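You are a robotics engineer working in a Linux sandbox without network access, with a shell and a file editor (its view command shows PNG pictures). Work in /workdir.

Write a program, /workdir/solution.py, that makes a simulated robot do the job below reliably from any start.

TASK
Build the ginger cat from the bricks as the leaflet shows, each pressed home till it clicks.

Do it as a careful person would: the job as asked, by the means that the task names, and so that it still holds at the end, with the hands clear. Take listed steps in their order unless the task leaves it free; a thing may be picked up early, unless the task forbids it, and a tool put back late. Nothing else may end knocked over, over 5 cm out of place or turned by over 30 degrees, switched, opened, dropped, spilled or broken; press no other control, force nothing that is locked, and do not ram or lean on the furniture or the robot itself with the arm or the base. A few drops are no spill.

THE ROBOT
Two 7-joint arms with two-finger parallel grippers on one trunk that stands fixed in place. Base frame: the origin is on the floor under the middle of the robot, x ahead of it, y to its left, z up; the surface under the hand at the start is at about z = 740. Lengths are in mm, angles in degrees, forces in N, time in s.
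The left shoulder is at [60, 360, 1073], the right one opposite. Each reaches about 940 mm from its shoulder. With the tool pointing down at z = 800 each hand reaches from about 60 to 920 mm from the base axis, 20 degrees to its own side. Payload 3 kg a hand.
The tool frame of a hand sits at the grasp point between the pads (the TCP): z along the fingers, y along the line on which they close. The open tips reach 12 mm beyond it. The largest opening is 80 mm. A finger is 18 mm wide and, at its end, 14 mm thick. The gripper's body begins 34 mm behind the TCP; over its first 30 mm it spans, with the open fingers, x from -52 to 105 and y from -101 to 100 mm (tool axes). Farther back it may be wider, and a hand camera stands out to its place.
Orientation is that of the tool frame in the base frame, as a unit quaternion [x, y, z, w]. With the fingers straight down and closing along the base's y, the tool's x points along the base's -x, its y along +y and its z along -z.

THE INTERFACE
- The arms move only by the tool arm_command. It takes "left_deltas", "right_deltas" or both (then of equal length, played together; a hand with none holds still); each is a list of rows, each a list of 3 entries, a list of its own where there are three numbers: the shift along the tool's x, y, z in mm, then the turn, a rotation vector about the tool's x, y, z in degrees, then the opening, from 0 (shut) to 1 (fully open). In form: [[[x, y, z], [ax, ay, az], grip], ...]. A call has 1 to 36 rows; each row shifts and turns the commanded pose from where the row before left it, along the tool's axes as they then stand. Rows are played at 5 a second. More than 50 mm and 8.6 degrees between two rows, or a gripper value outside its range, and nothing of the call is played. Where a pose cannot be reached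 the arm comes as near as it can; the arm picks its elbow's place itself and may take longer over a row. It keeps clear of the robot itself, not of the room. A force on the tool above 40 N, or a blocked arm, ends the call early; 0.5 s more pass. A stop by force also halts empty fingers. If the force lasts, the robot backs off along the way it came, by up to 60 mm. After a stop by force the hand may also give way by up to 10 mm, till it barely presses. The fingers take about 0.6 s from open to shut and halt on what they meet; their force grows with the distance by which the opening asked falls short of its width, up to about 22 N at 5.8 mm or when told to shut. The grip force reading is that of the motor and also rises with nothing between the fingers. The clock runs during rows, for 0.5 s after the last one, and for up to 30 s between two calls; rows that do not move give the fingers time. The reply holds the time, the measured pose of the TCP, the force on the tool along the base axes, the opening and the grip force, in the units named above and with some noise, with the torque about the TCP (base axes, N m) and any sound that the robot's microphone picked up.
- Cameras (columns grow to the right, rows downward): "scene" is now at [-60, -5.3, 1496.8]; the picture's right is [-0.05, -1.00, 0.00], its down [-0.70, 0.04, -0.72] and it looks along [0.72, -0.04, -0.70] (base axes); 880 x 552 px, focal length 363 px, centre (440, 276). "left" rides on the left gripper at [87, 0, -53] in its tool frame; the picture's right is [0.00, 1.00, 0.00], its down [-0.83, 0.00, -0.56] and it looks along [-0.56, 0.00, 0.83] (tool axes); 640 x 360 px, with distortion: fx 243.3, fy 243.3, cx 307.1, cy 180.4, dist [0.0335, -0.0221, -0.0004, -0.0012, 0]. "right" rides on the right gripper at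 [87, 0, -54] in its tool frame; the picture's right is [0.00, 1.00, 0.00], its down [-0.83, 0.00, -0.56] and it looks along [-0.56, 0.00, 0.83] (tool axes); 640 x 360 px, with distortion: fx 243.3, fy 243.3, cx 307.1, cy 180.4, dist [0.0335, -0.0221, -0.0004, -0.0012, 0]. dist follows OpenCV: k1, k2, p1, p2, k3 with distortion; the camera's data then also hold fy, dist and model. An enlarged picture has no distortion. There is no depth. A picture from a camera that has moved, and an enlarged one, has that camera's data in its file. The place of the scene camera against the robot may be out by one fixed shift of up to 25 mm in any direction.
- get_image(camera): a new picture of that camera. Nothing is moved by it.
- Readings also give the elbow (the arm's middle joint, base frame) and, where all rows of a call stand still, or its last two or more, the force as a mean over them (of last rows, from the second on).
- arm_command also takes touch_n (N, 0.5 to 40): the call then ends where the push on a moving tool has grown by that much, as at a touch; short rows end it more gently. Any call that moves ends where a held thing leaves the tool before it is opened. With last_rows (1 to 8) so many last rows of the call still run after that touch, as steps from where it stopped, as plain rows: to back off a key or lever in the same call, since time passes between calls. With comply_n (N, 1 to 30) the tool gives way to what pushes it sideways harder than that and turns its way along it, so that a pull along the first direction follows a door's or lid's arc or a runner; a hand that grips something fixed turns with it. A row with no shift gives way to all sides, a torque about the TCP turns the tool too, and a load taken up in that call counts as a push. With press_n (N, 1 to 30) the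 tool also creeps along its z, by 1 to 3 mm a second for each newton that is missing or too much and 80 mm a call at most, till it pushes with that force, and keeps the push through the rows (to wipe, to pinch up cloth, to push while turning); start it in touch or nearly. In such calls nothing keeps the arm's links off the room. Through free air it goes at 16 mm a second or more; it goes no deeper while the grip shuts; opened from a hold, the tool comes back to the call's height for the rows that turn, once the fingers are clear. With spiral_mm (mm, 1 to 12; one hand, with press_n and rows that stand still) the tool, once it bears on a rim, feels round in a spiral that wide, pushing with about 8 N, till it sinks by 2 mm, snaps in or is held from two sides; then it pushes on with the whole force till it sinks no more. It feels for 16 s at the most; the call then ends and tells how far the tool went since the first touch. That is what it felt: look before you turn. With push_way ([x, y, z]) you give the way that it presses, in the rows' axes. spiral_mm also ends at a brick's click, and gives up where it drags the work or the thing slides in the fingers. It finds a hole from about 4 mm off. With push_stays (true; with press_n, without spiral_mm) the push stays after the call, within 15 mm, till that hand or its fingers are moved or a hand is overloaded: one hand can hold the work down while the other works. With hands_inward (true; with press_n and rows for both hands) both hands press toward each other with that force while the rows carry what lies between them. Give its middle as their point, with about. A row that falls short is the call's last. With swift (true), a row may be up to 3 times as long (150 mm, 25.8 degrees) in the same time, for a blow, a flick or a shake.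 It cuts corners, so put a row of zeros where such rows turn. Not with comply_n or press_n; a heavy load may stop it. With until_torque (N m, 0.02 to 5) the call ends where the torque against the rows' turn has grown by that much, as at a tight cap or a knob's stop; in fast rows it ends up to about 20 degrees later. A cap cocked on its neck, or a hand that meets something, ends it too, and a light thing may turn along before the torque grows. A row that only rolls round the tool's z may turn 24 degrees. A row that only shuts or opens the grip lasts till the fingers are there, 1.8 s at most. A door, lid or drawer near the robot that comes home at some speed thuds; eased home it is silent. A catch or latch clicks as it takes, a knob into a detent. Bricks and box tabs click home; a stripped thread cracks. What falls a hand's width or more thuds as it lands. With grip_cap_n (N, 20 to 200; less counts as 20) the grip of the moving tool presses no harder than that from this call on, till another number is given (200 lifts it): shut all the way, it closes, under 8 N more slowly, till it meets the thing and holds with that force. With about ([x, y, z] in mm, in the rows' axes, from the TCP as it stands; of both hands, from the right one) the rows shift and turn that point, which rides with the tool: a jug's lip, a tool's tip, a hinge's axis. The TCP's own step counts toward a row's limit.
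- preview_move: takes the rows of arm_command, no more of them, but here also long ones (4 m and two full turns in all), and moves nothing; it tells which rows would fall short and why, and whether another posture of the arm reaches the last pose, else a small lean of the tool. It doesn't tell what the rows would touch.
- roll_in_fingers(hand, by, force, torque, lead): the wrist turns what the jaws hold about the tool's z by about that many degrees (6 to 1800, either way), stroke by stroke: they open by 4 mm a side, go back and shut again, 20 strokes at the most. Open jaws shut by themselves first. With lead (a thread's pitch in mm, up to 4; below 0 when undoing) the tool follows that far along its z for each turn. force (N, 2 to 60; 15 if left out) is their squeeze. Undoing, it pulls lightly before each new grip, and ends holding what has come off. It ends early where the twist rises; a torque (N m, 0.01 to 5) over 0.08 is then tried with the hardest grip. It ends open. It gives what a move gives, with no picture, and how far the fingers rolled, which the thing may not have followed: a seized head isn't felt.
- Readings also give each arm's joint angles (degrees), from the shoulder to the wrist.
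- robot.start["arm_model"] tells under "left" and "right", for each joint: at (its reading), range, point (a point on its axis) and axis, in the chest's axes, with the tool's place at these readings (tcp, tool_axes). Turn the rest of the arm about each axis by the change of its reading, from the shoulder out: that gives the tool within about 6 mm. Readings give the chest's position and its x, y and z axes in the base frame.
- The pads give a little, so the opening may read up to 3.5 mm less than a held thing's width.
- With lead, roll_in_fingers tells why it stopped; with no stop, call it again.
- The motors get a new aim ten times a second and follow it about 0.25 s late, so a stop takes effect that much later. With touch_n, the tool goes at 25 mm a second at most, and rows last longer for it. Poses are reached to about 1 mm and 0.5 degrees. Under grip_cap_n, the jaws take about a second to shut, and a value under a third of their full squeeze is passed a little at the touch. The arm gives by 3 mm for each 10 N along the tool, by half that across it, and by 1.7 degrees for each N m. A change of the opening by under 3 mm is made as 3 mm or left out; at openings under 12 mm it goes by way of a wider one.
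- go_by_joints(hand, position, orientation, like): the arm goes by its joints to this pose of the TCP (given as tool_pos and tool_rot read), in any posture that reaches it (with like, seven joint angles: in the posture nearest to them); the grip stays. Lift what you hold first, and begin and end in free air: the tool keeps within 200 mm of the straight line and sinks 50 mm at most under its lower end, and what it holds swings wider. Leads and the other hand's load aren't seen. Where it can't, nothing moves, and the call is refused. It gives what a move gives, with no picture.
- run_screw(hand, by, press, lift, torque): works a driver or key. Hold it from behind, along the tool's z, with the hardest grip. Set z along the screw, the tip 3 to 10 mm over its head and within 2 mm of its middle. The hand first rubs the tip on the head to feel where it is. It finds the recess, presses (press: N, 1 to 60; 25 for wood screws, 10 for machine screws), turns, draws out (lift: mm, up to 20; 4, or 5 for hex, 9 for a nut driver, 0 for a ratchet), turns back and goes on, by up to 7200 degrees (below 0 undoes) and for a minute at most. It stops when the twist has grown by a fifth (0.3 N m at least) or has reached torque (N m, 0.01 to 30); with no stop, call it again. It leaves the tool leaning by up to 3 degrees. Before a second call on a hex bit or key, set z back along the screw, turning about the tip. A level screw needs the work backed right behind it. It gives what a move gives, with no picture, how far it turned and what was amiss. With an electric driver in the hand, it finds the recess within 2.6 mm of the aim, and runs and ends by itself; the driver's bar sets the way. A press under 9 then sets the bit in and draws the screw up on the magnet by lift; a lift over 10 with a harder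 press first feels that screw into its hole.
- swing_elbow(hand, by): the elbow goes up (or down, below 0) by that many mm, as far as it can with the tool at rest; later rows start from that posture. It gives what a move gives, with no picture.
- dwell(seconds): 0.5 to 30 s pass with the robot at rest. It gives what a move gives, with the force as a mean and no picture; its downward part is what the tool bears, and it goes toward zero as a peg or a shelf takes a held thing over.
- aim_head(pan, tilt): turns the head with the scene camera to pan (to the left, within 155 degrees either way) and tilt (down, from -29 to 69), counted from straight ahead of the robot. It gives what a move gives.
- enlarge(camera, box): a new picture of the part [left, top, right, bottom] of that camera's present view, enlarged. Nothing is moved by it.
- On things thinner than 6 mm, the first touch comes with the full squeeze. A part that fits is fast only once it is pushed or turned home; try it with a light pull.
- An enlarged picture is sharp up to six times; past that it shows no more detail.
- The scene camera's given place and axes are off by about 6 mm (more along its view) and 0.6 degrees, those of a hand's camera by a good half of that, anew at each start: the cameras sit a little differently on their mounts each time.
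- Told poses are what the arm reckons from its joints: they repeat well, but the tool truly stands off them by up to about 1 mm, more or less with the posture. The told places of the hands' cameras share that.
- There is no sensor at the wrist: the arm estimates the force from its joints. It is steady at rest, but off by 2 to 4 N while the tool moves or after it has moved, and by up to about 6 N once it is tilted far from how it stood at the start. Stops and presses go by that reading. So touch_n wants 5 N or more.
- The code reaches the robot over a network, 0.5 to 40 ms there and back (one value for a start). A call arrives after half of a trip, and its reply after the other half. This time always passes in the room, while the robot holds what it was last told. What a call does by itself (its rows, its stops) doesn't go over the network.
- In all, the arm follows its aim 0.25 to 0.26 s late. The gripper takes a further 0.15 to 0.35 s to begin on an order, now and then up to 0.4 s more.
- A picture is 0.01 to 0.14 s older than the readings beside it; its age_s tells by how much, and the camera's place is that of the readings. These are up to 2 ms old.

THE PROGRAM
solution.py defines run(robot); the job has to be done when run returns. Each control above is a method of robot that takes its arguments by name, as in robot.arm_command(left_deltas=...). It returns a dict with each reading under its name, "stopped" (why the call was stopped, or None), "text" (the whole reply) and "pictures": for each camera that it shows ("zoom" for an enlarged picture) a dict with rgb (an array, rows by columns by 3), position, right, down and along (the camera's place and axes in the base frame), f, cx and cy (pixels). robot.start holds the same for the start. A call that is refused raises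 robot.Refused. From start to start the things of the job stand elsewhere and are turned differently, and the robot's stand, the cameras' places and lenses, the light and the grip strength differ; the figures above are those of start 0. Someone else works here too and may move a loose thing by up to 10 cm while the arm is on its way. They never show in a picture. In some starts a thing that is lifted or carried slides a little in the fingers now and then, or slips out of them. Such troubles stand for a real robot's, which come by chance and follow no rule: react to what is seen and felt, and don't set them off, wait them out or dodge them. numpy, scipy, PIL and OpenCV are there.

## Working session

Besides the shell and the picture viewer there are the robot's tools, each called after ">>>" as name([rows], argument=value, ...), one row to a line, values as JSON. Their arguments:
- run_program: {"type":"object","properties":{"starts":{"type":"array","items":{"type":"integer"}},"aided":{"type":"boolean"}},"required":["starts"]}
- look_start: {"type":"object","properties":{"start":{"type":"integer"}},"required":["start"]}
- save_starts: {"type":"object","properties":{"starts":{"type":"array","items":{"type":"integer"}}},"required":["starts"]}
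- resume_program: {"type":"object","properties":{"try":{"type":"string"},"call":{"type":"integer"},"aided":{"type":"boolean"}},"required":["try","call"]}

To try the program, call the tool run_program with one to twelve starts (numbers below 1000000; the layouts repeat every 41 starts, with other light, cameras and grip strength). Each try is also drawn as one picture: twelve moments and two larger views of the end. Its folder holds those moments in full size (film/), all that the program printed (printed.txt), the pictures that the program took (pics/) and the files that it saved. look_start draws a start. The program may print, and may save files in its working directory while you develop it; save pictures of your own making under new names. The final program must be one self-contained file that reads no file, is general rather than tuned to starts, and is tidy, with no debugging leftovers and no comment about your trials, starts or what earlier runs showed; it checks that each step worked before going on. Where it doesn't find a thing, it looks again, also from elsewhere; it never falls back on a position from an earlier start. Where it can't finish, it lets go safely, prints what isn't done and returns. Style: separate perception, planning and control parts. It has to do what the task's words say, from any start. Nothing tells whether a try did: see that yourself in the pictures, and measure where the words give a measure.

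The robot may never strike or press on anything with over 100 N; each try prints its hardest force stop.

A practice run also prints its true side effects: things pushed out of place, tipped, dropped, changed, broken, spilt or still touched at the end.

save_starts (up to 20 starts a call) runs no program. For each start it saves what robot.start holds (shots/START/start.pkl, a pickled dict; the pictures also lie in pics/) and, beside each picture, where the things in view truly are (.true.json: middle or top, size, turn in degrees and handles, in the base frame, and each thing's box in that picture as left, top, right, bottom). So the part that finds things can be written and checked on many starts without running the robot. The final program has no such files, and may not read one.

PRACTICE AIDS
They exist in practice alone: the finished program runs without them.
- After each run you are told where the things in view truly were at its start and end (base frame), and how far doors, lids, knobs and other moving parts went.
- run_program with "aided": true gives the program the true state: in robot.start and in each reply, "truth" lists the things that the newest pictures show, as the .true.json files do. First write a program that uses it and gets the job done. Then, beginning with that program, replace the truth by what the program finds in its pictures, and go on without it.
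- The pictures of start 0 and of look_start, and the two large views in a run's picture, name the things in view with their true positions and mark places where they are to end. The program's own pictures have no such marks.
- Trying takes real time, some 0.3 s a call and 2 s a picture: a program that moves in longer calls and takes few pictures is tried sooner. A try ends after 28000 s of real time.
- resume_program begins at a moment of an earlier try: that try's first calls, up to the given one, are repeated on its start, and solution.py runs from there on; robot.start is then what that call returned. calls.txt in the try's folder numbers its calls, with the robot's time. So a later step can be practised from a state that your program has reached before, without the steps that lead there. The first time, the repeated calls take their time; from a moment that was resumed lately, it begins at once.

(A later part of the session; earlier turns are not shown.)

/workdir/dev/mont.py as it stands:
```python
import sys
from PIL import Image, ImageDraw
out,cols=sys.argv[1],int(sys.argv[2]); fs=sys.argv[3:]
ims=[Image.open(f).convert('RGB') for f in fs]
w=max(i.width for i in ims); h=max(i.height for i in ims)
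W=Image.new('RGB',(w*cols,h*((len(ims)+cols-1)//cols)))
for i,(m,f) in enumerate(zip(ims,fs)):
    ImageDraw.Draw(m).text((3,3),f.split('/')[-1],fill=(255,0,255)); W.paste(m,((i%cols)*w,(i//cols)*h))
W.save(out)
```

>>> run_program(starts=[0,1,2,3,4,5,7,10], aided=true)

```text
start 0: the program ran to its end; ended at 38 s after 35 calls; force stops 0; side effects: none; picture: runs/006_start0/film.png
truly, at the start (base frame, mm): green base plate middle [766.0, -110.0, 745.0], turned -93.0 degrees; white two-by-two brick middle [625.0, -206.0, 752.0], turned 93.0 degrees; white two-by-two brick middle [712.0, -402.0, 752.0], turned -93.0 degrees; orange two-by-two brick middle [605.0, -432.0, 752.0], turned -69.0 degrees; orange two-by-two brick middle [791.0, 29.0, 752.0], turned -58.0 degrees; orange two-by-six brick middle [792.0, -345.0, 752.0], turned 94.0 degrees; orange two-by-three brick middle [614.0, -19.0, 752.0], turned -99.0 degrees; brown two-by-two brick middle [755.0, -244.0, 752.0], turned -88.0 degrees; white two-by-two brick middle [663.0, -317.0, 752.0], turned 100.0 degrees; orange two-by-two building tile middle [616.0, -367.0, 743.0], turned 84.0 degrees; red two-by-two building plate middle [609.0, -265.0, 745.0], turned -78.0 degrees; brown one-by-two brick middle [575.0, -167.0, 752.0], turned -76.0 degrees; white two-by-four brick middle [719.0, 178.0, 752.0], turned -78.0 degrees; orange one-by-two brick middle [698.0, 24.0, 752.0], turned -101.0 degrees; orange two-by-two brick middle [795.0, 118.0, 752.0], turned 87.0 degrees; green one-by-two brick middle [606.0, 118.0, 752.0], turned -82.0 degrees
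truly, at the end (base frame, mm): green base plate middle [766.0, -110.0, 745.0], turned -93.0 degrees; white two-by-two brick middle [625.0, -206.0, 752.0], turned 93.0 degrees; white two-by-two brick middle [712.0, -402.0, 752.0], turned -93.0 degrees; orange two-by-two brick middle [605.0, -432.0, 752.0], turned -69.0 degrees; orange two-by-two brick middle [791.0, 29.0, 752.0], turned -58.0 degrees; orange two-by-six brick middle [792.0, -345.0, 752.0], turned 94.0 degrees; orange two-by-three brick middle [614.0, -19.0, 752.0], turned -99.0 degrees; brown two-by-two brick middle [755.0, -244.0, 752.0], turned -88.0 degrees; white two-by-two brick middle [663.0, -317.0, 752.0], turned 100.0 degrees; orange two-by-two building tile middle [616.0, -367.0, 743.0], turned 84.0 degrees; red two-by-two building plate middle [609.0, -265.0, 745.0], turned -78.0 degrees; brown one-by-two brick middle [575.0, -167.0, 752.0], turned -76.0 degrees; white two-by-four brick middle [719.0, 178.0, 752.0], turned -78.0 degrees; orange one-by-two brick middle [698.0, 24.0, 752.0], turned -101.0 degrees; orange two-by-two brick middle [795.0, 118.0, 752.0], turned 87.0 degrees; green one-by-two brick middle [606.0, 118.0, 752.0], turned -82.0 degrees
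 t 2.1 [479.1, -520.0, 999.5] [ 0.   -0.23  0.23] F [-0.1, 0.6, 0.5] T [0.0, 0.03, 0.03] o 80.1 0.1 {}
 t 4.1 [480.1, 519.9, 1000.4] [-0.23 -0.11 -0.23] F [2.9, -1.7, -0.8] T [0.21, 0.2, 0.12] o 80.1 0.0 {}
 t 6.2 [679.8, -379.9, 960.4] [ 0.  0. -0.] F [-1.1, -0.6, -0.9] T [0.1, -0.26, -0.01] o 80.1 0.1 {}
 t 8.2 [680.5, -150.0, 960.3] [ 0.  0. -0.] F [0.4, 0.1, -0.3] T [0.23, 0.07, 0.14] o 80.1 0.1 {}
 t 9.5 [715.1, -109.7, 854.8] [ 0.  0. -0.] F [-0.2, -0.8, 0.9] T [0.14, 0.01, 0.0] o 80.1 0.1 {}
 t 11.1 [716.5, -111.0, 855.4] [ 0.07 25.07  0.22] F [1.5, 0.0, 0.5] T [-0.04, 0.11, 0.24] o 80.1 0.1 {}
 t 13.2 [716.0, -109.9, 855.1] [-49.8   -0.26   0.01] F [0.5, -0.2, 0.0] T [0.15, -0.17, 0.16] o 80.1 0.2 {}
 t 17.5 [726.1, -130.2, 854.2] [89.68  0.41 -0.24] F [-0.4, 0.4, 0.7] T [0.05, -0.09, 0.14] o 80.1 0.0 {}
 t 19.1 [725.1, -129.7, 855.2] [ 89.87  -0.22 -24.91] F [0.3, 1.9, 1.1] T [0.12, 0.16, 0.21] o 80.1 0.0 {}
 t 21.0 [726.4, -91.1, 854.8] [90.24  0.04 19.87] F [-0.3, 0.3, 0.4] T [-0.25, -0.14, 0.09] o 80.1 0.0 {}
 t 23.4 [715.9, -129.8, 855.4] [149.87   0.28  -0.16] F [0.3, 1.0, -0.3] T [-0.06, 0.14, 0.1] o 80.1 0.0 {}
 t 26.3 [519.2, -520.4, 997.2] [59.9  -0.3   0.17] F [0.2, 1.4, -0.3] T [-0.01, 0.01, 0.05] o 80.1 0.0 {}
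 t 28.4 [681.0, 300.4, 959.9] [ 0.   -0.11 -0.  ] F [1.3, -0.3, -1.1] T [0.0, 0.29, 0.32] o 80.1 0.1 {}
 t 30.1 [679.8, 99.8, 958.8] [ 0.23 -0.11  0.11] F [2.0, -1.1, -1.7] T [-0.01, 0.49, 0.23] o 80.1 0.0 {}
 t 32.1 [656.8, 0.6, 875.5] [-45.03   0.17   0.19] F [2.0, -1.4, 0.3] T [0.08, 0.27, 0.25] o 80.1 0.0 {}
 t 34.2 [655.9, -0.3, 875.1] [-99.98  -0.09   0.07] F [1.8, -0.7, -1.5] T [-0.1, 0.29, 0.24] o 80.1 0.0 {}
 t 37.6 [656.2, 0.2, 874.6] [ 0.    0.   -0.11] F [0.7, -0.7, 0.0] T [0.02, 0.23, 0.0] o 80.1 0.1 {}

start 1: the program ran to its end; ended at 40 s after 35 calls; force stops 0; side effects: none; picture: runs/006_start1/film.png
truly, at the start (base frame, mm): green base plate middle [727.0, -72.0, 745.0], turned -84.0 degrees; white two-by-two brick middle [602.0, -150.0, 752.0], turned 79.0 degrees; white two-by-two brick middle [790.0, -394.0, 752.0], turned -112.0 degrees; orange two-by-two brick middle [599.0, -467.0, 752.0], turned -97.0 degrees; orange two-by-two brick middle [794.0, 60.0, 752.0], turned -111.0 degrees; orange two-by-six brick middle [870.0, -353.0, 752.0], turned 97.0 degrees; orange two-by-three brick middle [710.0, 67.0, 752.0], turned -66.0 degrees; brown two-by-two brick middle [870.0, -186.0, 752.0], turned -64.0 degrees; white two-by-two brick middle [583.0, -212.0, 752.0], turned 90.0 degrees; orange two-by-two building tile middle [616.0, -311.0, 743.0], turned 84.0 degrees; red two-by-two building plate middle [739.0, -251.0, 745.0], turned -104.0 degrees; brown one-by-two brick middle [661.0, -232.0, 752.0], turned -80.0 degrees; white two-by-four brick middle [728.0, 172.0, 752.0], turned -71.0 degrees; orange one-by-two brick middle [608.0, -54.0, 752.0], turned -64.0 degrees; orange two-by-two brick middle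 [850.0, 30.0, 752.0], turned 72.0 degrees; green one-by-two brick middle [628.0, 86.0, 752.0], turned -82.0 degrees
truly, at the end (base frame, mm): green base plate middle [727.0, -72.0, 745.0], turned -84.0 degrees; white two-by-two brick middle [602.0, -150.0, 752.0], turned 79.0 degrees; white two-by-two brick middle [790.0, -394.0, 752.0], turned -112.0 degrees; orange two-by-two brick middle [599.0, -467.0, 752.0], turned -97.0 degrees; orange two-by-two brick middle [794.0, 60.0, 752.0], turned -111.0 degrees; orange two-by-six brick middle [870.0, -353.0, 752.0], turned 97.0 degrees; orange two-by-three brick middle [710.0, 67.0, 752.0], turned -66.0 degrees; brown two-by-two brick middle [870.0, -186.0, 752.0], turned -64.0 degrees; white two-by-two brick middle [583.0, -212.0, 752.0], turned 90.0 degrees; orange two-by-two building tile middle [616.0, -311.0, 743.0], turned 84.0 degrees; red two-by-two building plate middle [739.0, -251.0, 745.0], turned -104.0 degrees; brown one-by-two brick middle [661.0, -232.0, 752.0], turned -80.0 degrees; white two-by-four brick middle [728.0, 172.0, 752.0], turned -71.0 degrees; orange one-by-two brick middle [608.0, -54.0, 752.0], turned -64.0 degrees; orange two-by-two brick middle [850.0, 30.0, 752.0], turned 72.0 degrees; green one-by-two brick middle [628.0, 86.0, 752.0], turned -82.0 degrees
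 t 1.9 [480.3, -520.1, 1000.3] [ 0.   -0.11  0.23] F [-0.4, -0.6, 0.5] T [0.19, -0.09, -0.11] o 79.9 0.0 {}
 t 4.9 [480.4, 519.1, 1000.6] [-0.11  0.   -0.  ] F [-0.9, 4.0, 1.1] T [-0.48, -0.08, 0.05] o 79.9 0.0 {}
 t 7.2 [679.4, -378.7, 959.6] [ 0.  0. -0.] F [-0.3, 0.2, 0.5] T [0.08, -0.02, 0.05] o 79.9 0.1 {}
 t 9.2 [679.3, -150.3, 960.7] [ 0.46  0.   -0.  ] F [-1.5, 1.2, -0.2] T [-0.08, -0.19, -0.03] o 79.9 0.1 {}
 t 10.7 [676.3, -72.0, 854.6] [-0.11 -0.23 -0.  ] F [-1.1, -0.4, 0.6] T [0.21, -0.12, -0.01] o 79.9 0.1 {}
 t 12.3 [677.5, -72.2, 854.8] [ 0.03 25.18 -0.12] F [-0.1, -1.1, 2.4] T [0.09, -0.14, -0.04] o 79.9 0.0 {}
 t 14.5 [676.9, -72.2, 855.7] [-50.05   0.01   0.26] F [0.5, 0.4, 1.1] T [0.04, 0.04, -0.02] o 79.9 0.0 {}
 t 18.9 [687.4, -91.6, 854.9] [90.    0.24 -0.41] F [-0.7, 0.8, 1.8] T [0.13, -0.07, -0.12] o 79.9 0.0 {}
 t 20.5 [686.9, -91.4, 855.9] [ 89.9   -0.06 -24.75] F [1.0, -0.2, 0.7] T [0.08, 0.15, -0.06] o 79.9 0.1 {}
 t 22.4 [686.9, -52.8, 854.9] [89.93 -0.09 19.79] F [-0.4, -0.5, 0.3] T [0.18, -0.05, 0.06] o 79.9 0.0 {}
 t 24.9 [677.0, -92.0, 854.7] [150.34   0.05   0.25] F [0.0, -0.3, 0.5] T [0.14, -0.2, -0.18] o 79.9 0.1 {}
 t 28.0 [518.0, -518.7, 1000.3] [59.59 -0.14  0.21] F [0.0, 0.5, 1.0] T [0.13, -0.04, 0.04] o 79.9 0.1 {}
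 t 30.9 [680.3, 301.9, 959.8] [-0.11  0.   -0.  ] F [-0.9, 2.9, 0.0] T [-0.33, -0.23, -0.09] o 79.9 0.0 {}
 t 32.7 [680.6, 99.7, 959.7] [0.11 0.   0.11] F [0.5, 2.8, 0.5] T [-0.32, 0.19, -0.03] o 79.9 0.2 {}
 t 34.7 [617.4, 38.0, 875.5] [-44.67   0.11   0.04] F [-2.1, 1.3, 0.9] T [-0.17, -0.17, -0.04] o 79.9 0.0 {}
 t 36.9 [617.1, 38.4, 874.9] [-100.14   -0.06   -0.25] F [-0.8, 2.1, 0.4] T [-0.21, -0.02, -0.03] o 79.9 0.0 {}
 t 40.2 [616.6, 37.9, 875.2] [0.23 0.   0.11] F [-0.9, 1.9, -0.4] T [-0.1, -0.04, 0.04] o 79.9 0.0 {}

start 2: the program ran to its end; ended at 39 s after 35 calls; force stops 0; side effects: none; picture: runs/006_start2/film.png
truly, at the start (base frame, mm): green base plate middle [750.0, -90.0, 745.0], turned -86.0 degrees; white two-by-two brick middle [606.0, -138.0, 752.0], turned 81.0 degrees; white two-by-two brick middle [777.0, -316.0, 752.0], turned -70.0 degrees; orange two-by-two brick middle [576.0, -370.0, 752.0], turned -84.0 degrees; orange two-by-two brick middle [799.0, 73.0, 752.0], turned -50.0 degrees; orange two-by-six brick middle [874.0, -241.0, 752.0], turned 56.0 degrees; orange two-by-three brick middle [652.0, 9.0, 752.0], turned -112.0 degrees; brown two-by-two brick middle [756.0, -249.0, 752.0], turned -93.0 degrees; white two-by-two brick middle [602.0, -254.0, 752.0], turned 85.0 degrees; orange two-by-two building tile middle [712.0, -434.0, 743.0], turned 66.0 degrees; red two-by-two building plate middle [634.0, -329.0, 745.0], turned -105.0 degrees; brown one-by-two brick middle [708.0, -271.0, 752.0], turned -83.0 degrees; white two-by-four brick middle [726.0, 177.0, 752.0], turned -91.0 degrees; orange one-by-two brick middle [597.0, 20.0, 752.0], turned -67.0 degrees; orange two-by-two brick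 middle [865.0, 184.0, 752.0], turned 68.0 degrees; green one-by-two brick middle [576.0, 150.0, 752.0], turned -74.0 degrees
truly, at the end (base frame, mm): green base plate middle [750.0, -90.0, 745.0], turned -86.0 degrees; white two-by-two brick middle [606.0, -138.0, 752.0], turned 81.0 degrees; white two-by-two brick middle [777.0, -316.0, 752.0], turned -70.0 degrees; orange two-by-two brick middle [576.0, -370.0, 752.0], turned -84.0 degrees; orange two-by-two brick middle [799.0, 73.0, 752.0], turned -50.0 degrees; orange two-by-six brick middle [874.0, -241.0, 752.0], turned 56.0 degrees; orange two-by-three brick middle [652.0, 9.0, 752.0], turned -112.0 degrees; brown two-by-two brick middle [756.0, -249.0, 752.0], turned -93.0 degrees; white two-by-two brick middle [602.0, -254.0, 752.0], turned 85.0 degrees; orange two-by-two building tile middle [712.0, -434.0, 743.0], turned 66.0 degrees; red two-by-two building plate middle [634.0, -329.0, 745.0], turned -105.0 degrees; brown one-by-two brick middle [708.0, -271.0, 752.0], turned -83.0 degrees; white two-by-four brick middle [726.0, 177.0, 752.0], turned -91.0 degrees; orange one-by-two brick middle [597.0, 20.0, 752.0], turned -67.0 degrees; orange two-by-two brick middle [865.0, 184.0, 752.0], turned 68.0 degrees; green one-by-two brick middle [576.0, 150.0, 752.0], turned -74.0 degrees
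 t 1.9 [479.4, -519.9, 1000.0] [ 0.   -0.23  0.23] F [-0.1, 1.9, -0.5] T [-0.09, -0.02, 0.06] o 80.0 0.1 {}
 t 4.4 [480.5, 519.3, 1000.5] [ 0.  0. -0.] F [-0.2, -0.3, -0.3] T [-0.05, 0.18, 0.11] o 80.0 0.0 {}
 t 6.6 [679.1, -378.9, 959.3] [ 0.34  0.23 -0.  ] F [0.1, 1.4, 1.6] T [-0.06, -0.09, -0.05] o 80.0 0.2 {}
 t 8.5 [680.6, -150.8, 959.8] [-0.34 -0.    0.11] F [-0.8, 1.8, 1.2] T [-0.04, -0.17, 0.07] o 80.0 0.0 {}
 t 9.9 [700.5, -90.4, 854.9] [ 0.11 -0.11 -0.11] F [0.0, 0.9, 1.0] T [-0.14, -0.1, -0.03] o 80.0 0.1 {}
 t 11.4 [699.6, -90.1, 854.9] [-0.03 24.96  0.12] F [-0.8, 0.6, 2.6] T [-0.05, -0.2, -0.01] o 80.0 0.0 {}
 t 13.5 [700.1, -89.8, 855.7] [-50.05   0.1    0.05] F [-0.4, 0.7, -0.3] T [0.13, -0.02, 0.09] o 80.0 0.0 {}
 t 17.9 [709.6, -109.7, 854.7] [90.16 -0.24 -0.08] F [-0.2, 1.4, 2.6] T [-0.08, -0.08, 0.04] o 80.0 0.0 {}
 t 19.4 [710.5, -110.4, 856.0] [ 90.11   0.14 -24.99] F [-0.7, 1.3, 1.0] T [-0.02, -0.01, 0.17] o 80.0 0.1 {}
 t 21.3 [709.5, -70.3, 854.3] [89.95 -0.17 19.87] F [0.5, 0.7, 0.7] T [-0.02, 0.07, -0.01] o 80.0 0.0 {}
 t 23.7 [700.0, -109.3, 855.4] [150.09   0.14  -0.08] F [-1.0, 0.3, 1.3] T [0.18, -0.04, 0.02] o 80.0 0.1 {}
 t 26.6 [518.5, -520.4, 999.9] [59.9  -0.3   0.17] F [-0.1, 1.0, -0.4] T [0.01, 0.0, 0.03] o 80.0 0.0 {}
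 t 29.5 [680.1, 300.7, 960.1] [ 0.  0. -0.] F [0.0, 0.0, 0.6] T [0.01, -0.01, 0.14] o 80.0 0.2 {}
 t 31.4 [680.4, 99.9, 960.7] [ 0.  0. -0.] F [0.2, 1.2, -0.2] T [-0.04, 0.18, 0.17] o 80.0 0.1 {}
 t 33.3 [639.2, 20.1, 874.0] [-45.13  -0.04   0.11] F [0.6, 0.6, 0.7] T [-0.15, -0.05, 0.02] o 80.0 0.1 {}
 t 35.4 [640.4, 20.3, 875.5] [-100.14    0.16    0.01] F [0.0, 0.3, 0.5] T [-0.16, 0.08, 0.09] o 80.0 0.1 {}
 t 38.7 [640.9, 19.8, 875.3] [ 0.46 -0.23 -0.34] F [0.8, 0.6, 0.5] T [-0.16, 0.2, -0.12] o 80.0 0.0 {}

start 3: the program ran to its end; ended at 41 s after 35 calls; force stops 0; side effects: none; picture: runs/006_start3/film.png
truly, at the start (base frame, mm): green base plate middle [693.0, -109.0, 745.0], turned -104.0 degrees; white two-by-two brick middle [729.0, -237.0, 752.0], turned 102.0 degrees; white two-by-two brick middle [716.0, -390.0, 752.0], turned -76.0 degrees; orange two-by-two brick middle [578.0, -393.0, 752.0], turned -95.0 degrees; orange two-by-two brick middle [769.0, 42.0, 752.0], turned -61.0 degrees; orange two-by-six brick middle [878.0, -340.0, 752.0], turned 75.0 degrees; orange two-by-three brick middle [709.0, 76.0, 752.0], turned -90.0 degrees; brown two-by-two brick middle [811.0, -279.0, 752.0], turned -77.0 degrees; white two-by-two brick middle [581.0, -307.0, 752.0], turned 114.0 degrees; orange two-by-two building tile middle [638.0, -412.0, 743.0], turned 75.0 degrees; red two-by-two building plate middle [781.0, -374.0, 745.0], turned -75.0 degrees; brown one-by-two brick middle [632.0, -274.0, 752.0], turned -58.0 degrees; white two-by-four brick middle [696.0, 193.0, 752.0], turned -90.0 degrees; orange one-by-two brick middle [760.0, 95.0, 752.0], turned -88.0 degrees; orange two-by-two brick middle [760.0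, 170.0, 752.0], turned 104.0 degrees; green one-by-two brick middle [642.0, 49.0, 752.0], turned -108.0 degrees
truly, at the end (base frame, mm): green base plate middle [693.0, -109.0, 745.0], turned -104.0 degrees; white two-by-two brick middle [729.0, -237.0, 752.0], turned 102.0 degrees; white two-by-two brick middle [716.0, -390.0, 752.0], turned -76.0 degrees; orange two-by-two brick middle [578.0, -393.0, 752.0], turned -95.0 degrees; orange two-by-two brick middle [769.0, 42.0, 752.0], turned -61.0 degrees; orange two-by-six brick middle [878.0, -340.0, 752.0], turned 75.0 degrees; orange two-by-three brick middle [709.0, 76.0, 752.0], turned -90.0 degrees; brown two-by-two brick middle [811.0, -279.0, 752.0], turned -77.0 degrees; white two-by-two brick middle [581.0, -307.0, 752.0], turned 114.0 degrees; orange two-by-two building tile middle [638.0, -412.0, 743.0], turned 75.0 degrees; red two-by-two building plate middle [781.0, -374.0, 745.0], turned -75.0 degrees; brown one-by-two brick middle [632.0, -274.0, 752.0], turned -58.0 degrees; white two-by-four brick middle [696.0, 193.0, 752.0], turned -90.0 degrees; orange one-by-two brick middle [760.0, 95.0, 752.0], turned -88.0 degrees; orange two-by-two brick middle [760.0, 170.0, 752.0], turned 104.0 degrees; green one-by-two brick middle [642.0, 49.0, 752.0], turned -108.0 degrees
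 t 2.4 [479.4, -520.7, 1000.0] [0.11 0.   0.23] F [-0.2, 1.6, 1.3] T [-0.1, -0.18, 0.01] o 79.9 0.0 {}
 t 5.2 [479.8, 519.0, 1000.0] [ 0.  0. -0.] F [0.5, -1.4, 0.2] T [0.14, 0.1, 0.08] o 79.9 0.1 {}
 t 7.5 [680.4, -380.0, 959.8] [ 0.    0.11 -0.  ] F [-1.4, 0.3, 0.2] T [-0.05, -0.23, -0.01] o 79.9 0.0 {}
 t 9.6 [680.1, -150.5, 959.6] [ 0.  0. -0.] F [-0.4, -0.1, 0.6] T [0.1, -0.09, -0.1] o 79.9 0.0 {}
 t 11.0 [642.4, -109.3, 854.9] [ 0.  0. -0.] F [-0.4, -0.4, 1.7] T [0.09, -0.08, -0.15] o 79.9 0.1 {}
 t 12.5 [642.5, -109.4, 855.2] [ 0.05 24.82 -0.25] F [-0.7, -1.1, 1.4] T [0.22, -0.23, -0.17] o 79.9 0.1 {}
 t 14.7 [644.1, -108.2, 855.2] [-50.16  -0.15   0.31] F [-0.7, -0.7, -0.5] T [0.15, -0.09, -0.12] o 79.9 0.1 {}
 t 19.1 [652.1, -129.6, 854.5] [90.16  0.16 -0.32] F [0.0, 1.4, 0.7] T [-0.13, -0.1, -0.07] o 79.9 0.1 {}
 t 20.6 [653.5, -128.7, 855.9] [ 89.76   0.05 -24.99] F [-0.7, -0.7, -0.9] T [0.07, -0.13, -0.02] o 79.9 0.1 {}
 t 22.6 [652.9, -88.8, 854.3] [90.31  0.14 19.96] F [-0.7, -0.5, -0.2] T [0.01, -0.14, -0.17] o 79.9 0.0 {}
 t 25.0 [642.9, -129.2, 855.6] [149.73   0.11   0.03] F [-0.9, 1.1, 0.1] T [-0.02, -0.15, 0.03] o 79.9 0.0 {}
 t 28.7 [521.4, -519.4, 998.1] [60.26 -0.08  0.31] F [-1.4, -1.0, 0.2] T [0.1, -0.19, -0.05] o 79.9 0.0 {}
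 t 31.6 [680.3, 301.1, 960.1] [ 0.  0. -0.] F [-1.0, -0.7, -1.1] T [0.13, -0.23, 0.01] o 79.9 0.0 {}
 t 33.4 [679.6, 99.8, 960.0] [0.   0.   0.11] F [-1.0, -1.8, -0.3] T [0.16, -0.01, -0.06] o 79.9 0.1 {}
 t 35.3 [583.0, 1.0, 875.6] [-45.03   0.19  -0.17] F [-1.7, -0.1, -0.3] T [0.1, -0.05, 0.08] o 79.9 0.1 {}
 t 37.5 [583.0, 1.5, 874.8] [-100.14   -0.18    0.15] F [-1.1, -1.4, 0.6] T [0.14, -0.13, 0.06] o 79.9 0.1 {}
 t 40.9 [583.2, 1.2, 874.5] [ 0.23 -0.   -0.23] F [0.1, -1.4, 0.5] T [0.21, 0.01, 0.08] o 79.9 0.1 {}

start 4: the program ran to its end; ended at 41 s after 35 calls; force stops 0; side effects: none; picture: runs/006_start4/film.png
truly, at the start (base frame, mm): green base plate middle [704.0, -97.0, 745.0], turned -118.0 degrees; white two-by-two brick middle [715.0, -252.0, 752.0], turned 80.0 degrees; white two-by-two brick middle [730.0, -413.0, 752.0], turned -120.0 degrees; orange two-by-two brick middle [609.0, -449.0, 752.0], turned -117.0 degrees; orange two-by-two brick middle [809.0, 81.0, 752.0], turned -54.0 degrees; orange two-by-six brick middle [888.0, -243.0, 752.0], turned 99.0 degrees; orange two-by-three brick middle [820.0, -2.0, 752.0], turned -88.0 degrees; brown two-by-two brick middle [780.0, -278.0, 752.0], turned -95.0 degrees; white two-by-two brick middle [587.0, -330.0, 752.0], turned 110.0 degrees; orange two-by-two building tile middle [628.0, -388.0, 743.0], turned 100.0 degrees; red two-by-two building plate middle [621.0, -256.0, 745.0], turned -84.0 degrees; brown one-by-two brick middle [668.0, -272.0, 752.0], turned -73.0 degrees; white two-by-four brick middle [722.0, 171.0, 752.0], turned -88.0 degrees; orange one-by-two brick middle [582.0, 3.0, 752.0], turned -75.0 degrees; orange two-by-two brick middle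 [729.0, 85.0, 752.0], turned 70.0 degrees; green one-by-two brick middle [668.0, 70.0, 752.0], turned -108.0 degrees
truly, at the end (base frame, mm): green base plate middle [704.0, -97.0, 745.0], turned -118.0 degrees; white two-by-two brick middle [715.0, -252.0, 752.0], turned 80.0 degrees; white two-by-two brick middle [730.0, -413.0, 752.0], turned -120.0 degrees; orange two-by-two brick middle [609.0, -449.0, 752.0], turned -117.0 degrees; orange two-by-two brick middle [809.0, 81.0, 752.0], turned -54.0 degrees; orange two-by-six brick middle [888.0, -243.0, 752.0], turned 99.0 degrees; orange two-by-three brick middle [820.0, -2.0, 752.0], turned -88.0 degrees; brown two-by-two brick middle [780.0, -278.0, 752.0], turned -95.0 degrees; white two-by-two brick middle [587.0, -330.0, 752.0], turned 110.0 degrees; orange two-by-two building tile middle [628.0, -388.0, 743.0], turned 100.0 degrees; red two-by-two building plate middle [621.0, -256.0, 745.0], turned -84.0 degrees; brown one-by-two brick middle [668.0, -272.0, 752.0], turned -73.0 degrees; white two-by-four brick middle [722.0, 171.0, 752.0], turned -88.0 degrees; orange one-by-two brick middle [582.0, 3.0, 752.0], turned -75.0 degrees; orange two-by-two brick middle [729.0, 85.0, 752.0], turned 70.0 degrees; green one-by-two brick middle [668.0, 70.0, 752.0], turned -108.0 degrees
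 t 2.4 [479.8, -520.3, 1000.5] [0.11 0.   0.23] F [-2.4, 1.0, -1.6] T [-0.18, -0.19, 0.08] o 80.1 0.0 {}
 t 4.1 [479.8, 520.4, 1000.8] [-0.11  0.11 -0.23] F [0.4, -1.0, 1.9] T [-0.02, 0.2, -0.16] o 80.1 0.1 {}
 t 6.4 [680.2, -379.9, 960.7] [ 0.  0. -0.] F [-0.3, -1.0, -2.0] T [-0.09, -0.02, 0.13] o 80.1 0.0 {}
 t 8.5 [681.7, -150.3, 959.4] [ 0.  0. -0.] F [-3.6, -0.3, 0.3] T [-0.04, -0.41, 0.04] o 80.1 0.1 {}
 t 9.9 [653.5, -96.6, 854.9] [ 0.    0.   -0.11] F [-1.2, -1.3, -1.1] T [0.04, -0.17, 0.04] o 80.1 0.2 {}
 t 11.5 [654.4, -97.1, 854.9] [-0.43 24.96  0.33] F [-0.8, -1.6, 0.6] T [0.12, -0.29, -0.07] o 80.1 0.0 {}
 t 13.7 [653.3, -97.3, 856.3] [-49.9    0.1    0.05] F [-0.8, -0.9, -0.2] T [0.18, 0.0, -0.02] o 80.1 0.0 {}
 t 18.0 [664.0, -117.0, 853.1] [90.08 -0.16 -0.16] F [-1.8, -0.7, 0.5] T [-0.1, -0.16, 0.12] o 80.1 0.0 {}
 t 19.6 [663.9, -116.7, 856.2] [ 89.75  -0.03 -24.91] F [0.4, -1.4, -1.5] T [-0.01, 0.1, 0.08] o 80.1 0.0 {}
 t 21.6 [664.2, -77.3, 854.8] [90.28  0.29 19.62] F [-1.0, -2.3, -0.7] T [0.28, -0.11, 0.03] o 80.1 0.1 {}
 t 23.9 [654.1, -116.8, 854.6] [149.98  -0.23   0.41] F [-0.9, 1.4, -1.3] T [-0.11, -0.03, 0.06] o 80.1 0.1 {}
 t 27.7 [520.1, -518.5, 1001.8] [60.1  -0.07 -0.35] F [-1.7, -0.8, -1.1] T [-0.01, -0.13, 0.02] o 80.1 0.0 {}
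 t 29.8 [680.4, 299.5, 959.4] [0.11 0.   0.11] F [0.8, 0.4, 0.5] T [-0.03, 0.15, 0.0] o 80.1 0.1 {}
 t 32.3 [679.7, 101.1, 960.9] [ 0.11 -0.   -0.11] F [0.7, -1.7, 1.6] T [0.09, 0.25, 0.07] o 80.1 0.0 {}
 t 34.3 [593.7, 12.9, 875.0] [-45.54  -0.09   0.21] F [0.6, -0.1, 1.7] T [-0.1, 0.23, 0.03] o 80.1 0.1 {}
 t 37.2 [594.0, 12.6, 875.3] [-99.66   0.01  -0.16] F [-0.4, -1.2, 2.4] T [-0.03, -0.05, -0.09] o 80.1 0.2 {}
 t 40.6 [593.9, 12.7, 875.4] [ 0.23 -0.23  0.  ] F [-1.0, -1.6, 3.2] T [0.05, -0.05, -0.1] o 80.1 0.0 {}

start 5: the program ran to its end; ended at 38 s after 35 calls; force stops 0; side effects: none; picture: runs/006_start5/film.png
truly, at the start (base frame, mm): green base plate middle [731.0, -97.0, 745.0], turned -100.0 degrees; white two-by-two brick middle [618.0, -197.0, 752.0], turned 79.0 degrees; white two-by-two brick middle [836.0, -396.0, 752.0], turned -77.0 degrees; orange two-by-two brick middle [781.0, -331.0, 752.0], turned -85.0 degrees; orange two-by-two brick middle [768.0, 91.0, 752.0], turned -122.0 degrees; orange two-by-six brick middle [899.0, -269.0, 752.0], turned 93.0 degrees; orange two-by-three brick middle [704.0, 110.0, 752.0], turned -104.0 degrees; brown two-by-two brick middle [790.0, -280.0, 752.0], turned -99.0 degrees; white two-by-two brick middle [714.0, -222.0, 752.0], turned 65.0 degrees; orange two-by-two building tile middle [682.0, -393.0, 743.0], turned 103.0 degrees; red two-by-two building plate middle [717.0, -314.0, 745.0], turned -88.0 degrees; brown one-by-two brick middle [651.0, -295.0, 752.0], turned -93.0 degrees; white two-by-four brick middle [851.0, 103.0, 752.0], turned -95.0 degrees; orange one-by-two brick middle [593.0, 23.0, 752.0], turned -93.0 degrees; orange two-by-two brick middle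 [800.0, 174.0, 752.0], turned 99.0 degrees; green one-by-two brick middle [656.0, 134.0, 752.0], turned -86.0 degrees
truly, at the end (base frame, mm): green base plate middle [731.0, -97.0, 745.0], turned -100.0 degrees; white two-by-two brick middle [618.0, -197.0, 752.0], turned 79.0 degrees; white two-by-two brick middle [836.0, -396.0, 752.0], turned -77.0 degrees; orange two-by-two brick middle [781.0, -331.0, 752.0], turned -85.0 degrees; orange two-by-two brick middle [768.0, 91.0, 752.0], turned -122.0 degrees; orange two-by-six brick middle [899.0, -269.0, 752.0], turned 93.0 degrees; orange two-by-three brick middle [704.0, 110.0, 752.0], turned -104.0 degrees; brown two-by-two brick middle [790.0, -280.0, 752.0], turned -99.0 degrees; white two-by-two brick middle [714.0, -222.0, 752.0], turned 65.0 degrees; orange two-by-two building tile middle [682.0, -393.0, 743.0], turned 103.0 degrees; red two-by-two building plate middle [717.0, -314.0, 745.0], turned -88.0 degrees; brown one-by-two brick middle [651.0, -295.0, 752.0], turned -93.0 degrees; white two-by-four brick middle [851.0, 103.0, 752.0], turned -95.0 degrees; orange one-by-two brick middle [593.0, 23.0, 752.0], turned -93.0 degrees; orange two-by-two brick middle [800.0, 174.0, 752.0], turned 99.0 degrees; green one-by-two brick middle [656.0, 134.0, 752.0], turned -86.0 degrees
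 t 2.1 [480.1, -520.2, 999.8] [ 0.   -0.11  0.23] F [1.5, 2.5, 0.6] T [-0.37, 0.06, 0.06] o 80.0 0.1 {}
 t 4.2 [479.8, 520.5, 1000.6] [-0.11  0.   -0.23] F [0.6, 0.2, -0.6] T [0.06, 0.02, 0.03] o 80.0 0.1 {}
 t 6.4 [679.4, -378.9, 960.3] [-0.11  0.   -0.  ] F [1.0, -0.7, -0.2] T [0.07, 0.03, 0.09] o 80.0 0.1 {}
 t 8.5 [678.6, -149.8, 960.6] [ 0.34 -0.11 -0.11] F [1.1, -0.9, -0.8] T [0.08, -0.03, -0.11] o 80.0 0.1 {}
 t 9.8 [680.9, -97.4, 854.6] [-0.23  0.11  0.34] F [0.9, -1.1, 0.7] T [0.11, -0.06, -0.02] o 80.0 0.2 {}
 t 11.3 [681.1, -96.8, 855.1] [ 0.18 24.82 -0.27] F [0.3, 1.0, 0.1] T [-0.04, 0.09, 0.04] o 80.0 0.0 {}
 t 13.4 [681.2, -97.1, 855.6] [-50.05   0.26  -0.01] F [0.9, -0.5, -0.7] T [-0.09, 0.07, 0.04] o 80.0 0.1 {}
 t 17.7 [691.0, -116.4, 855.5] [90.16 -0.49  0.  ] F [1.8, 1.8, -0.1] T [-0.27, 0.25, 0.07] o 80.0 0.0 {}
 t 19.3 [690.3, -116.6, 855.0] [ 89.89   0.27 -25.08] F [2.3, -1.7, 1.9] T [0.18, 0.07, -0.01] o 80.0 0.0 {}
 t 21.2 [691.2, -77.8, 854.5] [90.05  0.17 19.71] F [0.2, 0.0, -1.7] T [-0.15, -0.02, 0.12] o 80.0 0.0 {}
 t 23.5 [680.8, -116.9, 854.9] [150.09   0.16   0.28] F [1.9, 1.3, 0.1] T [-0.12, 0.0, -0.06] o 80.0 0.0 {}
 t 26.4 [518.8, -520.2, 999.5] [59.75 -0.47 -0.13] F [2.3, 1.6, -1.4] T [-0.25, 0.16, 0.07] o 80.0 0.1 {}
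 t 28.7 [679.6, 299.6, 960.4] [-0.11  0.   -0.  ] F [-0.9, -0.2, -0.6] T [-0.05, -0.11, 0.02] o 80.0 0.1 {}
 t 30.6 [680.6, 100.8, 959.6] [ 0.  0. -0.] F [0.6, 0.2, -0.4] T [0.02, 0.02, -0.14] o 80.0 0.1 {}
 t 32.5 [621.5, 12.8, 875.4] [-45.03   0.15  -0.06] F [0.5, 1.5, 0.8] T [-0.03, -0.17, 0.1] o 80.0 0.0 {}
 t 34.6 [620.7, 12.9, 874.2] [-99.65  -0.19   0.31] F [0.7, 1.9, 1.2] T [-0.09, 0.13, 0.0] o 80.0 0.2 {}
 t 37.9 [620.4, 13.0, 875.9] [-0.   -0.11 -0.46] F [0.7, 0.9, 0.1] T [-0.11, 0.07, 0.06] o 80.0 0.0 {}

start 7: the program ran to its end; ended at 42 s after 35 calls; force stops 0; side effects: none; picture: runs/006_start7/film.png
truly, at the start (base frame, mm): green base plate middle [761.0, -134.0, 745.0], turned -97.0 degrees; white two-by-two brick middle [720.0, -275.0, 752.0], turned 66.0 degrees; white two-by-two brick middle [715.0, -420.0, 752.0], turned -88.0 degrees; orange two-by-two brick middle [588.0, -407.0, 752.0], turned -114.0 degrees; orange two-by-two brick middle [730.0, 119.0, 752.0], turned -86.0 degrees; orange two-by-six brick middle [834.0, -370.0, 752.0], turned 81.0 degrees; orange two-by-three brick middle [673.0, -21.0, 752.0], turned -93.0 degrees; brown two-by-two brick middle [667.0, -156.0, 752.0], turned -113.0 degrees; white two-by-two brick middle [642.0, -327.0, 752.0], turned 119.0 degrees; orange two-by-two building tile middle [582.0, -339.0, 743.0], turned 68.0 degrees; red two-by-two building plate middle [771.0, -364.0, 745.0], turned -110.0 degrees; brown one-by-two brick middle [668.0, -230.0, 752.0], turned -106.0 degrees; white two-by-four brick middle [713.0, 193.0, 752.0], turned -89.0 degrees; orange one-by-two brick middle [608.0, -10.0, 752.0], turned -58.0 degrees; orange two-by-two brick middle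 [782.0, 94.0, 752.0], turned 86.0 degrees; green one-by-two brick middle [751.0, 41.0, 752.0], turned -82.0 degrees
truly, at the end (base frame, mm): green base plate middle [761.0, -134.0, 745.0], turned -97.0 degrees; white two-by-two brick middle [720.0, -275.0, 752.0], turned 66.0 degrees; white two-by-two brick middle [715.0, -420.0, 752.0], turned -88.0 degrees; orange two-by-two brick middle [588.0, -407.0, 752.0], turned -114.0 degrees; orange two-by-two brick middle [730.0, 119.0, 752.0], turned -86.0 degrees; orange two-by-six brick middle [834.0, -370.0, 752.0], turned 81.0 degrees; orange two-by-three brick middle [673.0, -21.0, 752.0], turned -93.0 degrees; brown two-by-two brick middle [667.0, -156.0, 752.0], turned -113.0 degrees; white two-by-two brick middle [642.0, -327.0, 752.0], turned 119.0 degrees; orange two-by-two building tile middle [582.0, -339.0, 743.0], turned 68.0 degrees; red two-by-two building plate middle [771.0, -364.0, 745.0], turned -110.0 degrees; brown one-by-two brick middle [668.0, -230.0, 752.0], turned -106.0 degrees; white two-by-four brick middle [713.0, 193.0, 752.0], turned -89.0 degrees; orange one-by-two brick middle [608.0, -10.0, 752.0], turned -58.0 degrees; orange two-by-two brick middle [782.0, 94.0, 752.0], turned 86.0 degrees; green one-by-two brick middle [751.0, 41.0, 752.0], turned -82.0 degrees
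 t 2.9 [479.9, -519.2, 1000.2] [ 0.23 -0.11 -0.11] F [1.0, -0.9, -2.0] T [-0.08, 0.0, 0.02] o 80.0 0.1 {}
 t 5.8 [480.9, 518.8, 1000.2] [ 0.  0. -0.] F [-0.7, 0.7, 1.0] T [-0.11, -0.07, -0.03] o 80.0 0.0 {}
 t 8.7 [679.5, -382.0, 959.6] [-0.46 -0.    0.23] F [-1.2, 0.0, 0.4] T [0.02, -0.18, 0.12] o 80.0 0.1 {}
 t 10.9 [679.6, -149.3, 959.2] [ 0.34  0.23 -0.12] F [-0.5, 0.1, -2.2] T [0.04, -0.12, 0.19] o 80.0 0.0 {}
 t 12.3 [711.0, -134.7, 854.4] [-0.23 -0.11 -0.23] F [-1.8, -0.9, -2.4] T [0.1, -0.21, 0.06] o 80.0 0.0 {}
 t 14.0 [711.3, -133.8, 854.9] [-0.05 25.07  0.25] F [-0.4, 0.4, -0.6] T [-0.09, -0.07, 0.19] o 80.0 0.0 {}
 t 16.2 [710.7, -134.1, 856.0] [-49.9   -0.05   0.1 ] F [-0.9, 2.1, -1.1] T [-0.22, -0.21, 0.15] o 80.0 0.1 {}
 t 20.6 [721.2, -153.5, 853.9] [89.68  0.24 -0.4 ] F [-1.0, 1.0, -2.1] T [-0.13, -0.29, 0.15] o 80.0 0.1 {}
 t 22.2 [720.7, -154.0, 855.9] [ 89.88  -0.55 -24.73] F [0.2, -0.4, 0.1] T [0.05, -0.23, 0.06] o 80.0 0.0 {}
 t 24.2 [720.4, -114.7, 854.1] [90.05  0.17 19.87] F [0.4, 1.2, -1.5] T [-0.22, 0.01, 0.21] o 80.0 0.1 {}
 t 26.6 [711.9, -153.4, 854.6] [150.09   0.14  -0.08] F [-0.7, 0.6, -0.5] T [-0.14, 0.0, 0.28] o 80.0 0.1 {}
 t 29.8 [519.2, -520.7, 999.7] [59.85 -0.1   0.06] F [0.0, 0.0, -2.0] T [-0.07, 0.0, 0.19] o 80.0 0.1 {}
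 t 32.7 [679.8, 301.2, 959.7] [ 0.  0. -0.] F [-0.5, 0.9, 1.1] T [-0.16, -0.22, 0.08] o 80.0 0.1 {}
 t 34.6 [679.6, 100.5, 960.8] [ 0.  0. -0.] F [-2.3, 0.1, 2.3] T [-0.09, -0.21, 0.13] o 80.0 0.0 {}
 t 36.6 [650.5, -24.5, 874.6] [-44.77  -0.15   0.06] F [-1.3, -0.6, 0.9] T [-0.04, -0.13, 0.15] o 80.0 0.0 {}
 t 38.8 [651.6, -24.0, 875.9] [-100.23    0.18   -0.15] F [-2.0, 0.7, 0.4] T [-0.19, -0.21, 0.0] o 80.0 0.0 {}
 t 42.2 [651.1, -23.5, 874.2] [ 0.   -0.11  0.34] F [-1.7, 0.4, 1.1] T [0.06, -0.19, 0.02] o 80.0 0.1 {}

start 10: the program ran to its end; ended at 38 s after 35 calls; force stops 0; side effects: none; picture: runs/006_start10/film.png
truly, at the start (base frame, mm): green base plate middle [696.0, -99.0, 745.0], turned -56.0 degrees; white two-by-two brick middle [731.0, -271.0, 752.0], turned 98.0 degrees; white two-by-two brick middle [722.0, -409.0, 752.0], turned -83.0 degrees; orange two-by-two brick middle [644.0, -491.0, 752.0], turned -70.0 degrees; orange two-by-two brick middle [744.0, 89.0, 752.0], turned -104.0 degrees; orange two-by-six brick middle [856.0, -272.0, 752.0], turned 89.0 degrees; orange two-by-three brick middle [852.0, -1.0, 752.0], turned -96.0 degrees; brown two-by-two brick middle [783.0, -255.0, 752.0], turned -95.0 degrees; white two-by-two brick middle [592.0, -290.0, 752.0], turned 128.0 degrees; orange two-by-two building tile middle [673.0, -326.0, 743.0], turned 108.0 degrees; red two-by-two building plate middle [818.0, -367.0, 745.0], turned -100.0 degrees; brown one-by-two brick middle [683.0, -250.0, 752.0], turned -102.0 degrees; white two-by-four brick middle [709.0, 184.0, 752.0], turned -108.0 degrees; orange one-by-two brick middle [632.0, 47.0, 752.0], turned -104.0 degrees; orange two-by-two brick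 middle [829.0, 94.0, 752.0], turned 97.0 degrees; green one-by-two brick middle [698.0, 83.0, 752.0], turned -103.0 degrees
truly, at the end (base frame, mm): green base plate middle [696.0, -99.0, 745.0], turned -56.0 degrees; white two-by-two brick middle [731.0, -271.0, 752.0], turned 98.0 degrees; white two-by-two brick middle [722.0, -409.0, 752.0], turned -83.0 degrees; orange two-by-two brick middle [644.0, -491.0, 752.0], turned -70.0 degrees; orange two-by-two brick middle [744.0, 89.0, 752.0], turned -104.0 degrees; orange two-by-six brick middle [856.0, -272.0, 752.0], turned 89.0 degrees; orange two-by-three brick middle [852.0, -1.0, 752.0], turned -96.0 degrees; brown two-by-two brick middle [783.0, -255.0, 752.0], turned -95.0 degrees; white two-by-two brick middle [592.0, -290.0, 752.0], turned 128.0 degrees; orange two-by-two building tile middle [673.0, -326.0, 743.0], turned 108.0 degrees; red two-by-two building plate middle [818.0, -367.0, 745.0], turned -100.0 degrees; brown one-by-two brick middle [683.0, -250.0, 752.0], turned -102.0 degrees; white two-by-four brick middle [709.0, 184.0, 752.0], turned -108.0 degrees; orange one-by-two brick middle [632.0, 47.0, 752.0], turned -104.0 degrees; orange two-by-two brick middle [829.0, 94.0, 752.0], turned 97.0 degrees; green one-by-two brick middle [698.0, 83.0, 752.0], turned -103.0 degrees
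 t 2.1 [479.8, -520.1, 1001.1] [0.   0.   0.23] F [1.0, 1.4, -1.3] T [-0.13, 0.11, 0.01] o 80.0 0.1 {}
 t 4.3 [479.7, 520.1, 1000.0] [ 0.11 -0.11 -0.23] F [1.2, -0.7, 0.5] T [0.12, 0.08, 0.22] o 80.0 0.0 {}
 t 6.4 [679.7, -379.2, 959.7] [ 0.  0. -0.] F [-0.1, 0.4, -0.1] T [0.0, -0.13, 0.04] o 80.0 0.1 {}
 t 8.3 [678.6, -149.6, 959.3] [ 0.  0. -0.] F [-1.0, 0.0, -0.8] T [-0.1, -0.31, 0.04] o 80.0 0.0 {}
 t 9.7 [646.2, -99.4, 854.8] [ 0.  0. -0.] F [0.3, 0.3, -0.4] T [-0.19, -0.16, 0.09] o 80.0 0.0 {}
 t 11.2 [645.7, -99.2, 855.1] [ 0.15 25.18 -0.15] F [-0.3, 2.2, -1.3] T [-0.36, -0.14, 0.09] o 80.0 0.1 {}
 t 13.3 [646.4, -99.5, 855.5] [-49.9   -0.04   0.36] F [0.5, 1.1, 0.1] T [-0.17, -0.05, -0.09] o 80.0 0.1 {}
 t 17.7 [655.4, -118.8, 854.9] [89.68 -0.08 -0.41] F [0.1, 0.7, -0.3] T [-0.15, -0.11, 0.15] o 80.0 0.0 {}
 t 19.2 [656.7, -119.3, 855.6] [ 90.04  -0.18 -24.83] F [-1.3, -0.3, -0.3] T [-0.11, -0.31, 0.22] o 80.0 0.0 {}
 t 21.1 [655.9, -78.9, 854.8] [90.07  0.09 19.79] F [2.6, 0.6, -1.7] T [-0.26, 0.18, 0.1] o 80.0 0.1 {}
 t 23.5 [646.3, -119.3, 855.2] [150.09   0.11   0.03] F [-0.2, 1.4, -1.3] T [-0.24, -0.02, 0.09] o 80.0 0.1 {}
 t 26.4 [517.6, -519.6, 998.9] [59.75 -0.08  0.31] F [-0.2, 1.3, -0.6] T [-0.16, 0.06, 0.06] o 80.0 0.1 {}
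 t 28.6 [680.0, 299.9, 959.5] [ 0.11  0.11 -0.11] F [-0.8, -1.0, -0.7] T [0.11, -0.05, 0.08] o 80.0 0.0 {}
 t 30.5 [679.3, 100.3, 959.2] [-0.23 -0.12  0.34] F [-0.2, 0.5, 0.1] T [-0.1, 0.01, 0.1] o 80.0 0.1 {}
 t 32.5 [586.4, 10.5, 875.4] [-44.67  -0.04   0.11] F [0.8, 0.3, 0.5] T [0.11, 0.17, 0.18] o 80.0 0.0 {}
 t 34.6 [585.7, 11.5, 874.8] [-100.3    -0.16   -0.01] F [0.3, 0.2, -1.1] T [0.0, 0.06, 0.13] o 80.0 0.1 {}
 t 37.9 [585.6, 11.3, 874.4] [ 0.34  0.34 -0.23] F [-0.1, -0.4, 1.2] T [0.07, 0.02, 0.01] o 80.0 0.0 {}
```

```bash
cd /workdir; ls runs/006_start4 runs/006_start4/pics; python3 dev/mont.py /tmp/m.png 2 $(ls runs/006_start4/pics/*zoom.png | head -4); python3 dev/mont.py /tmp/m2.png 3 $(ls runs/006_start4/pics/*zoom.png | tail -14)
```

```text
runs/006_start4:
calls.txt
data.pkl
film
film.png
pics
printed.txt
solution.py

runs/006_start4/pics:
000_left.json
000_left.png
000_right.json
000_right.png
000_scene.json
000_scene.png
003_zoom.json
003_zoom.png
004_zoom.json
004_zoom.png
005_zoom.json
005_zoom.png
006_zoom.json
006_zoom.png
009_zoom.json
009_zoom.png
011_zoom.json
011_zoom.png
013_zoom.json
013_zoom.png
016_zoom.json
016_zoom.png
018_zoom.json
018_zoom.png
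021_zoom.json
021_zoom.png
023_zoom.json
023_zoom.png
025_zoom.json
025_zoom.png
028_zoom.json
028_zoom.png
032_zoom.json
032_zoom.png
034_zoom.json
034_zoom.png
036_zoom.json
036_zoom.png
039_zoom.json
039_zoom.png
041_zoom.json
041_zoom.png
```

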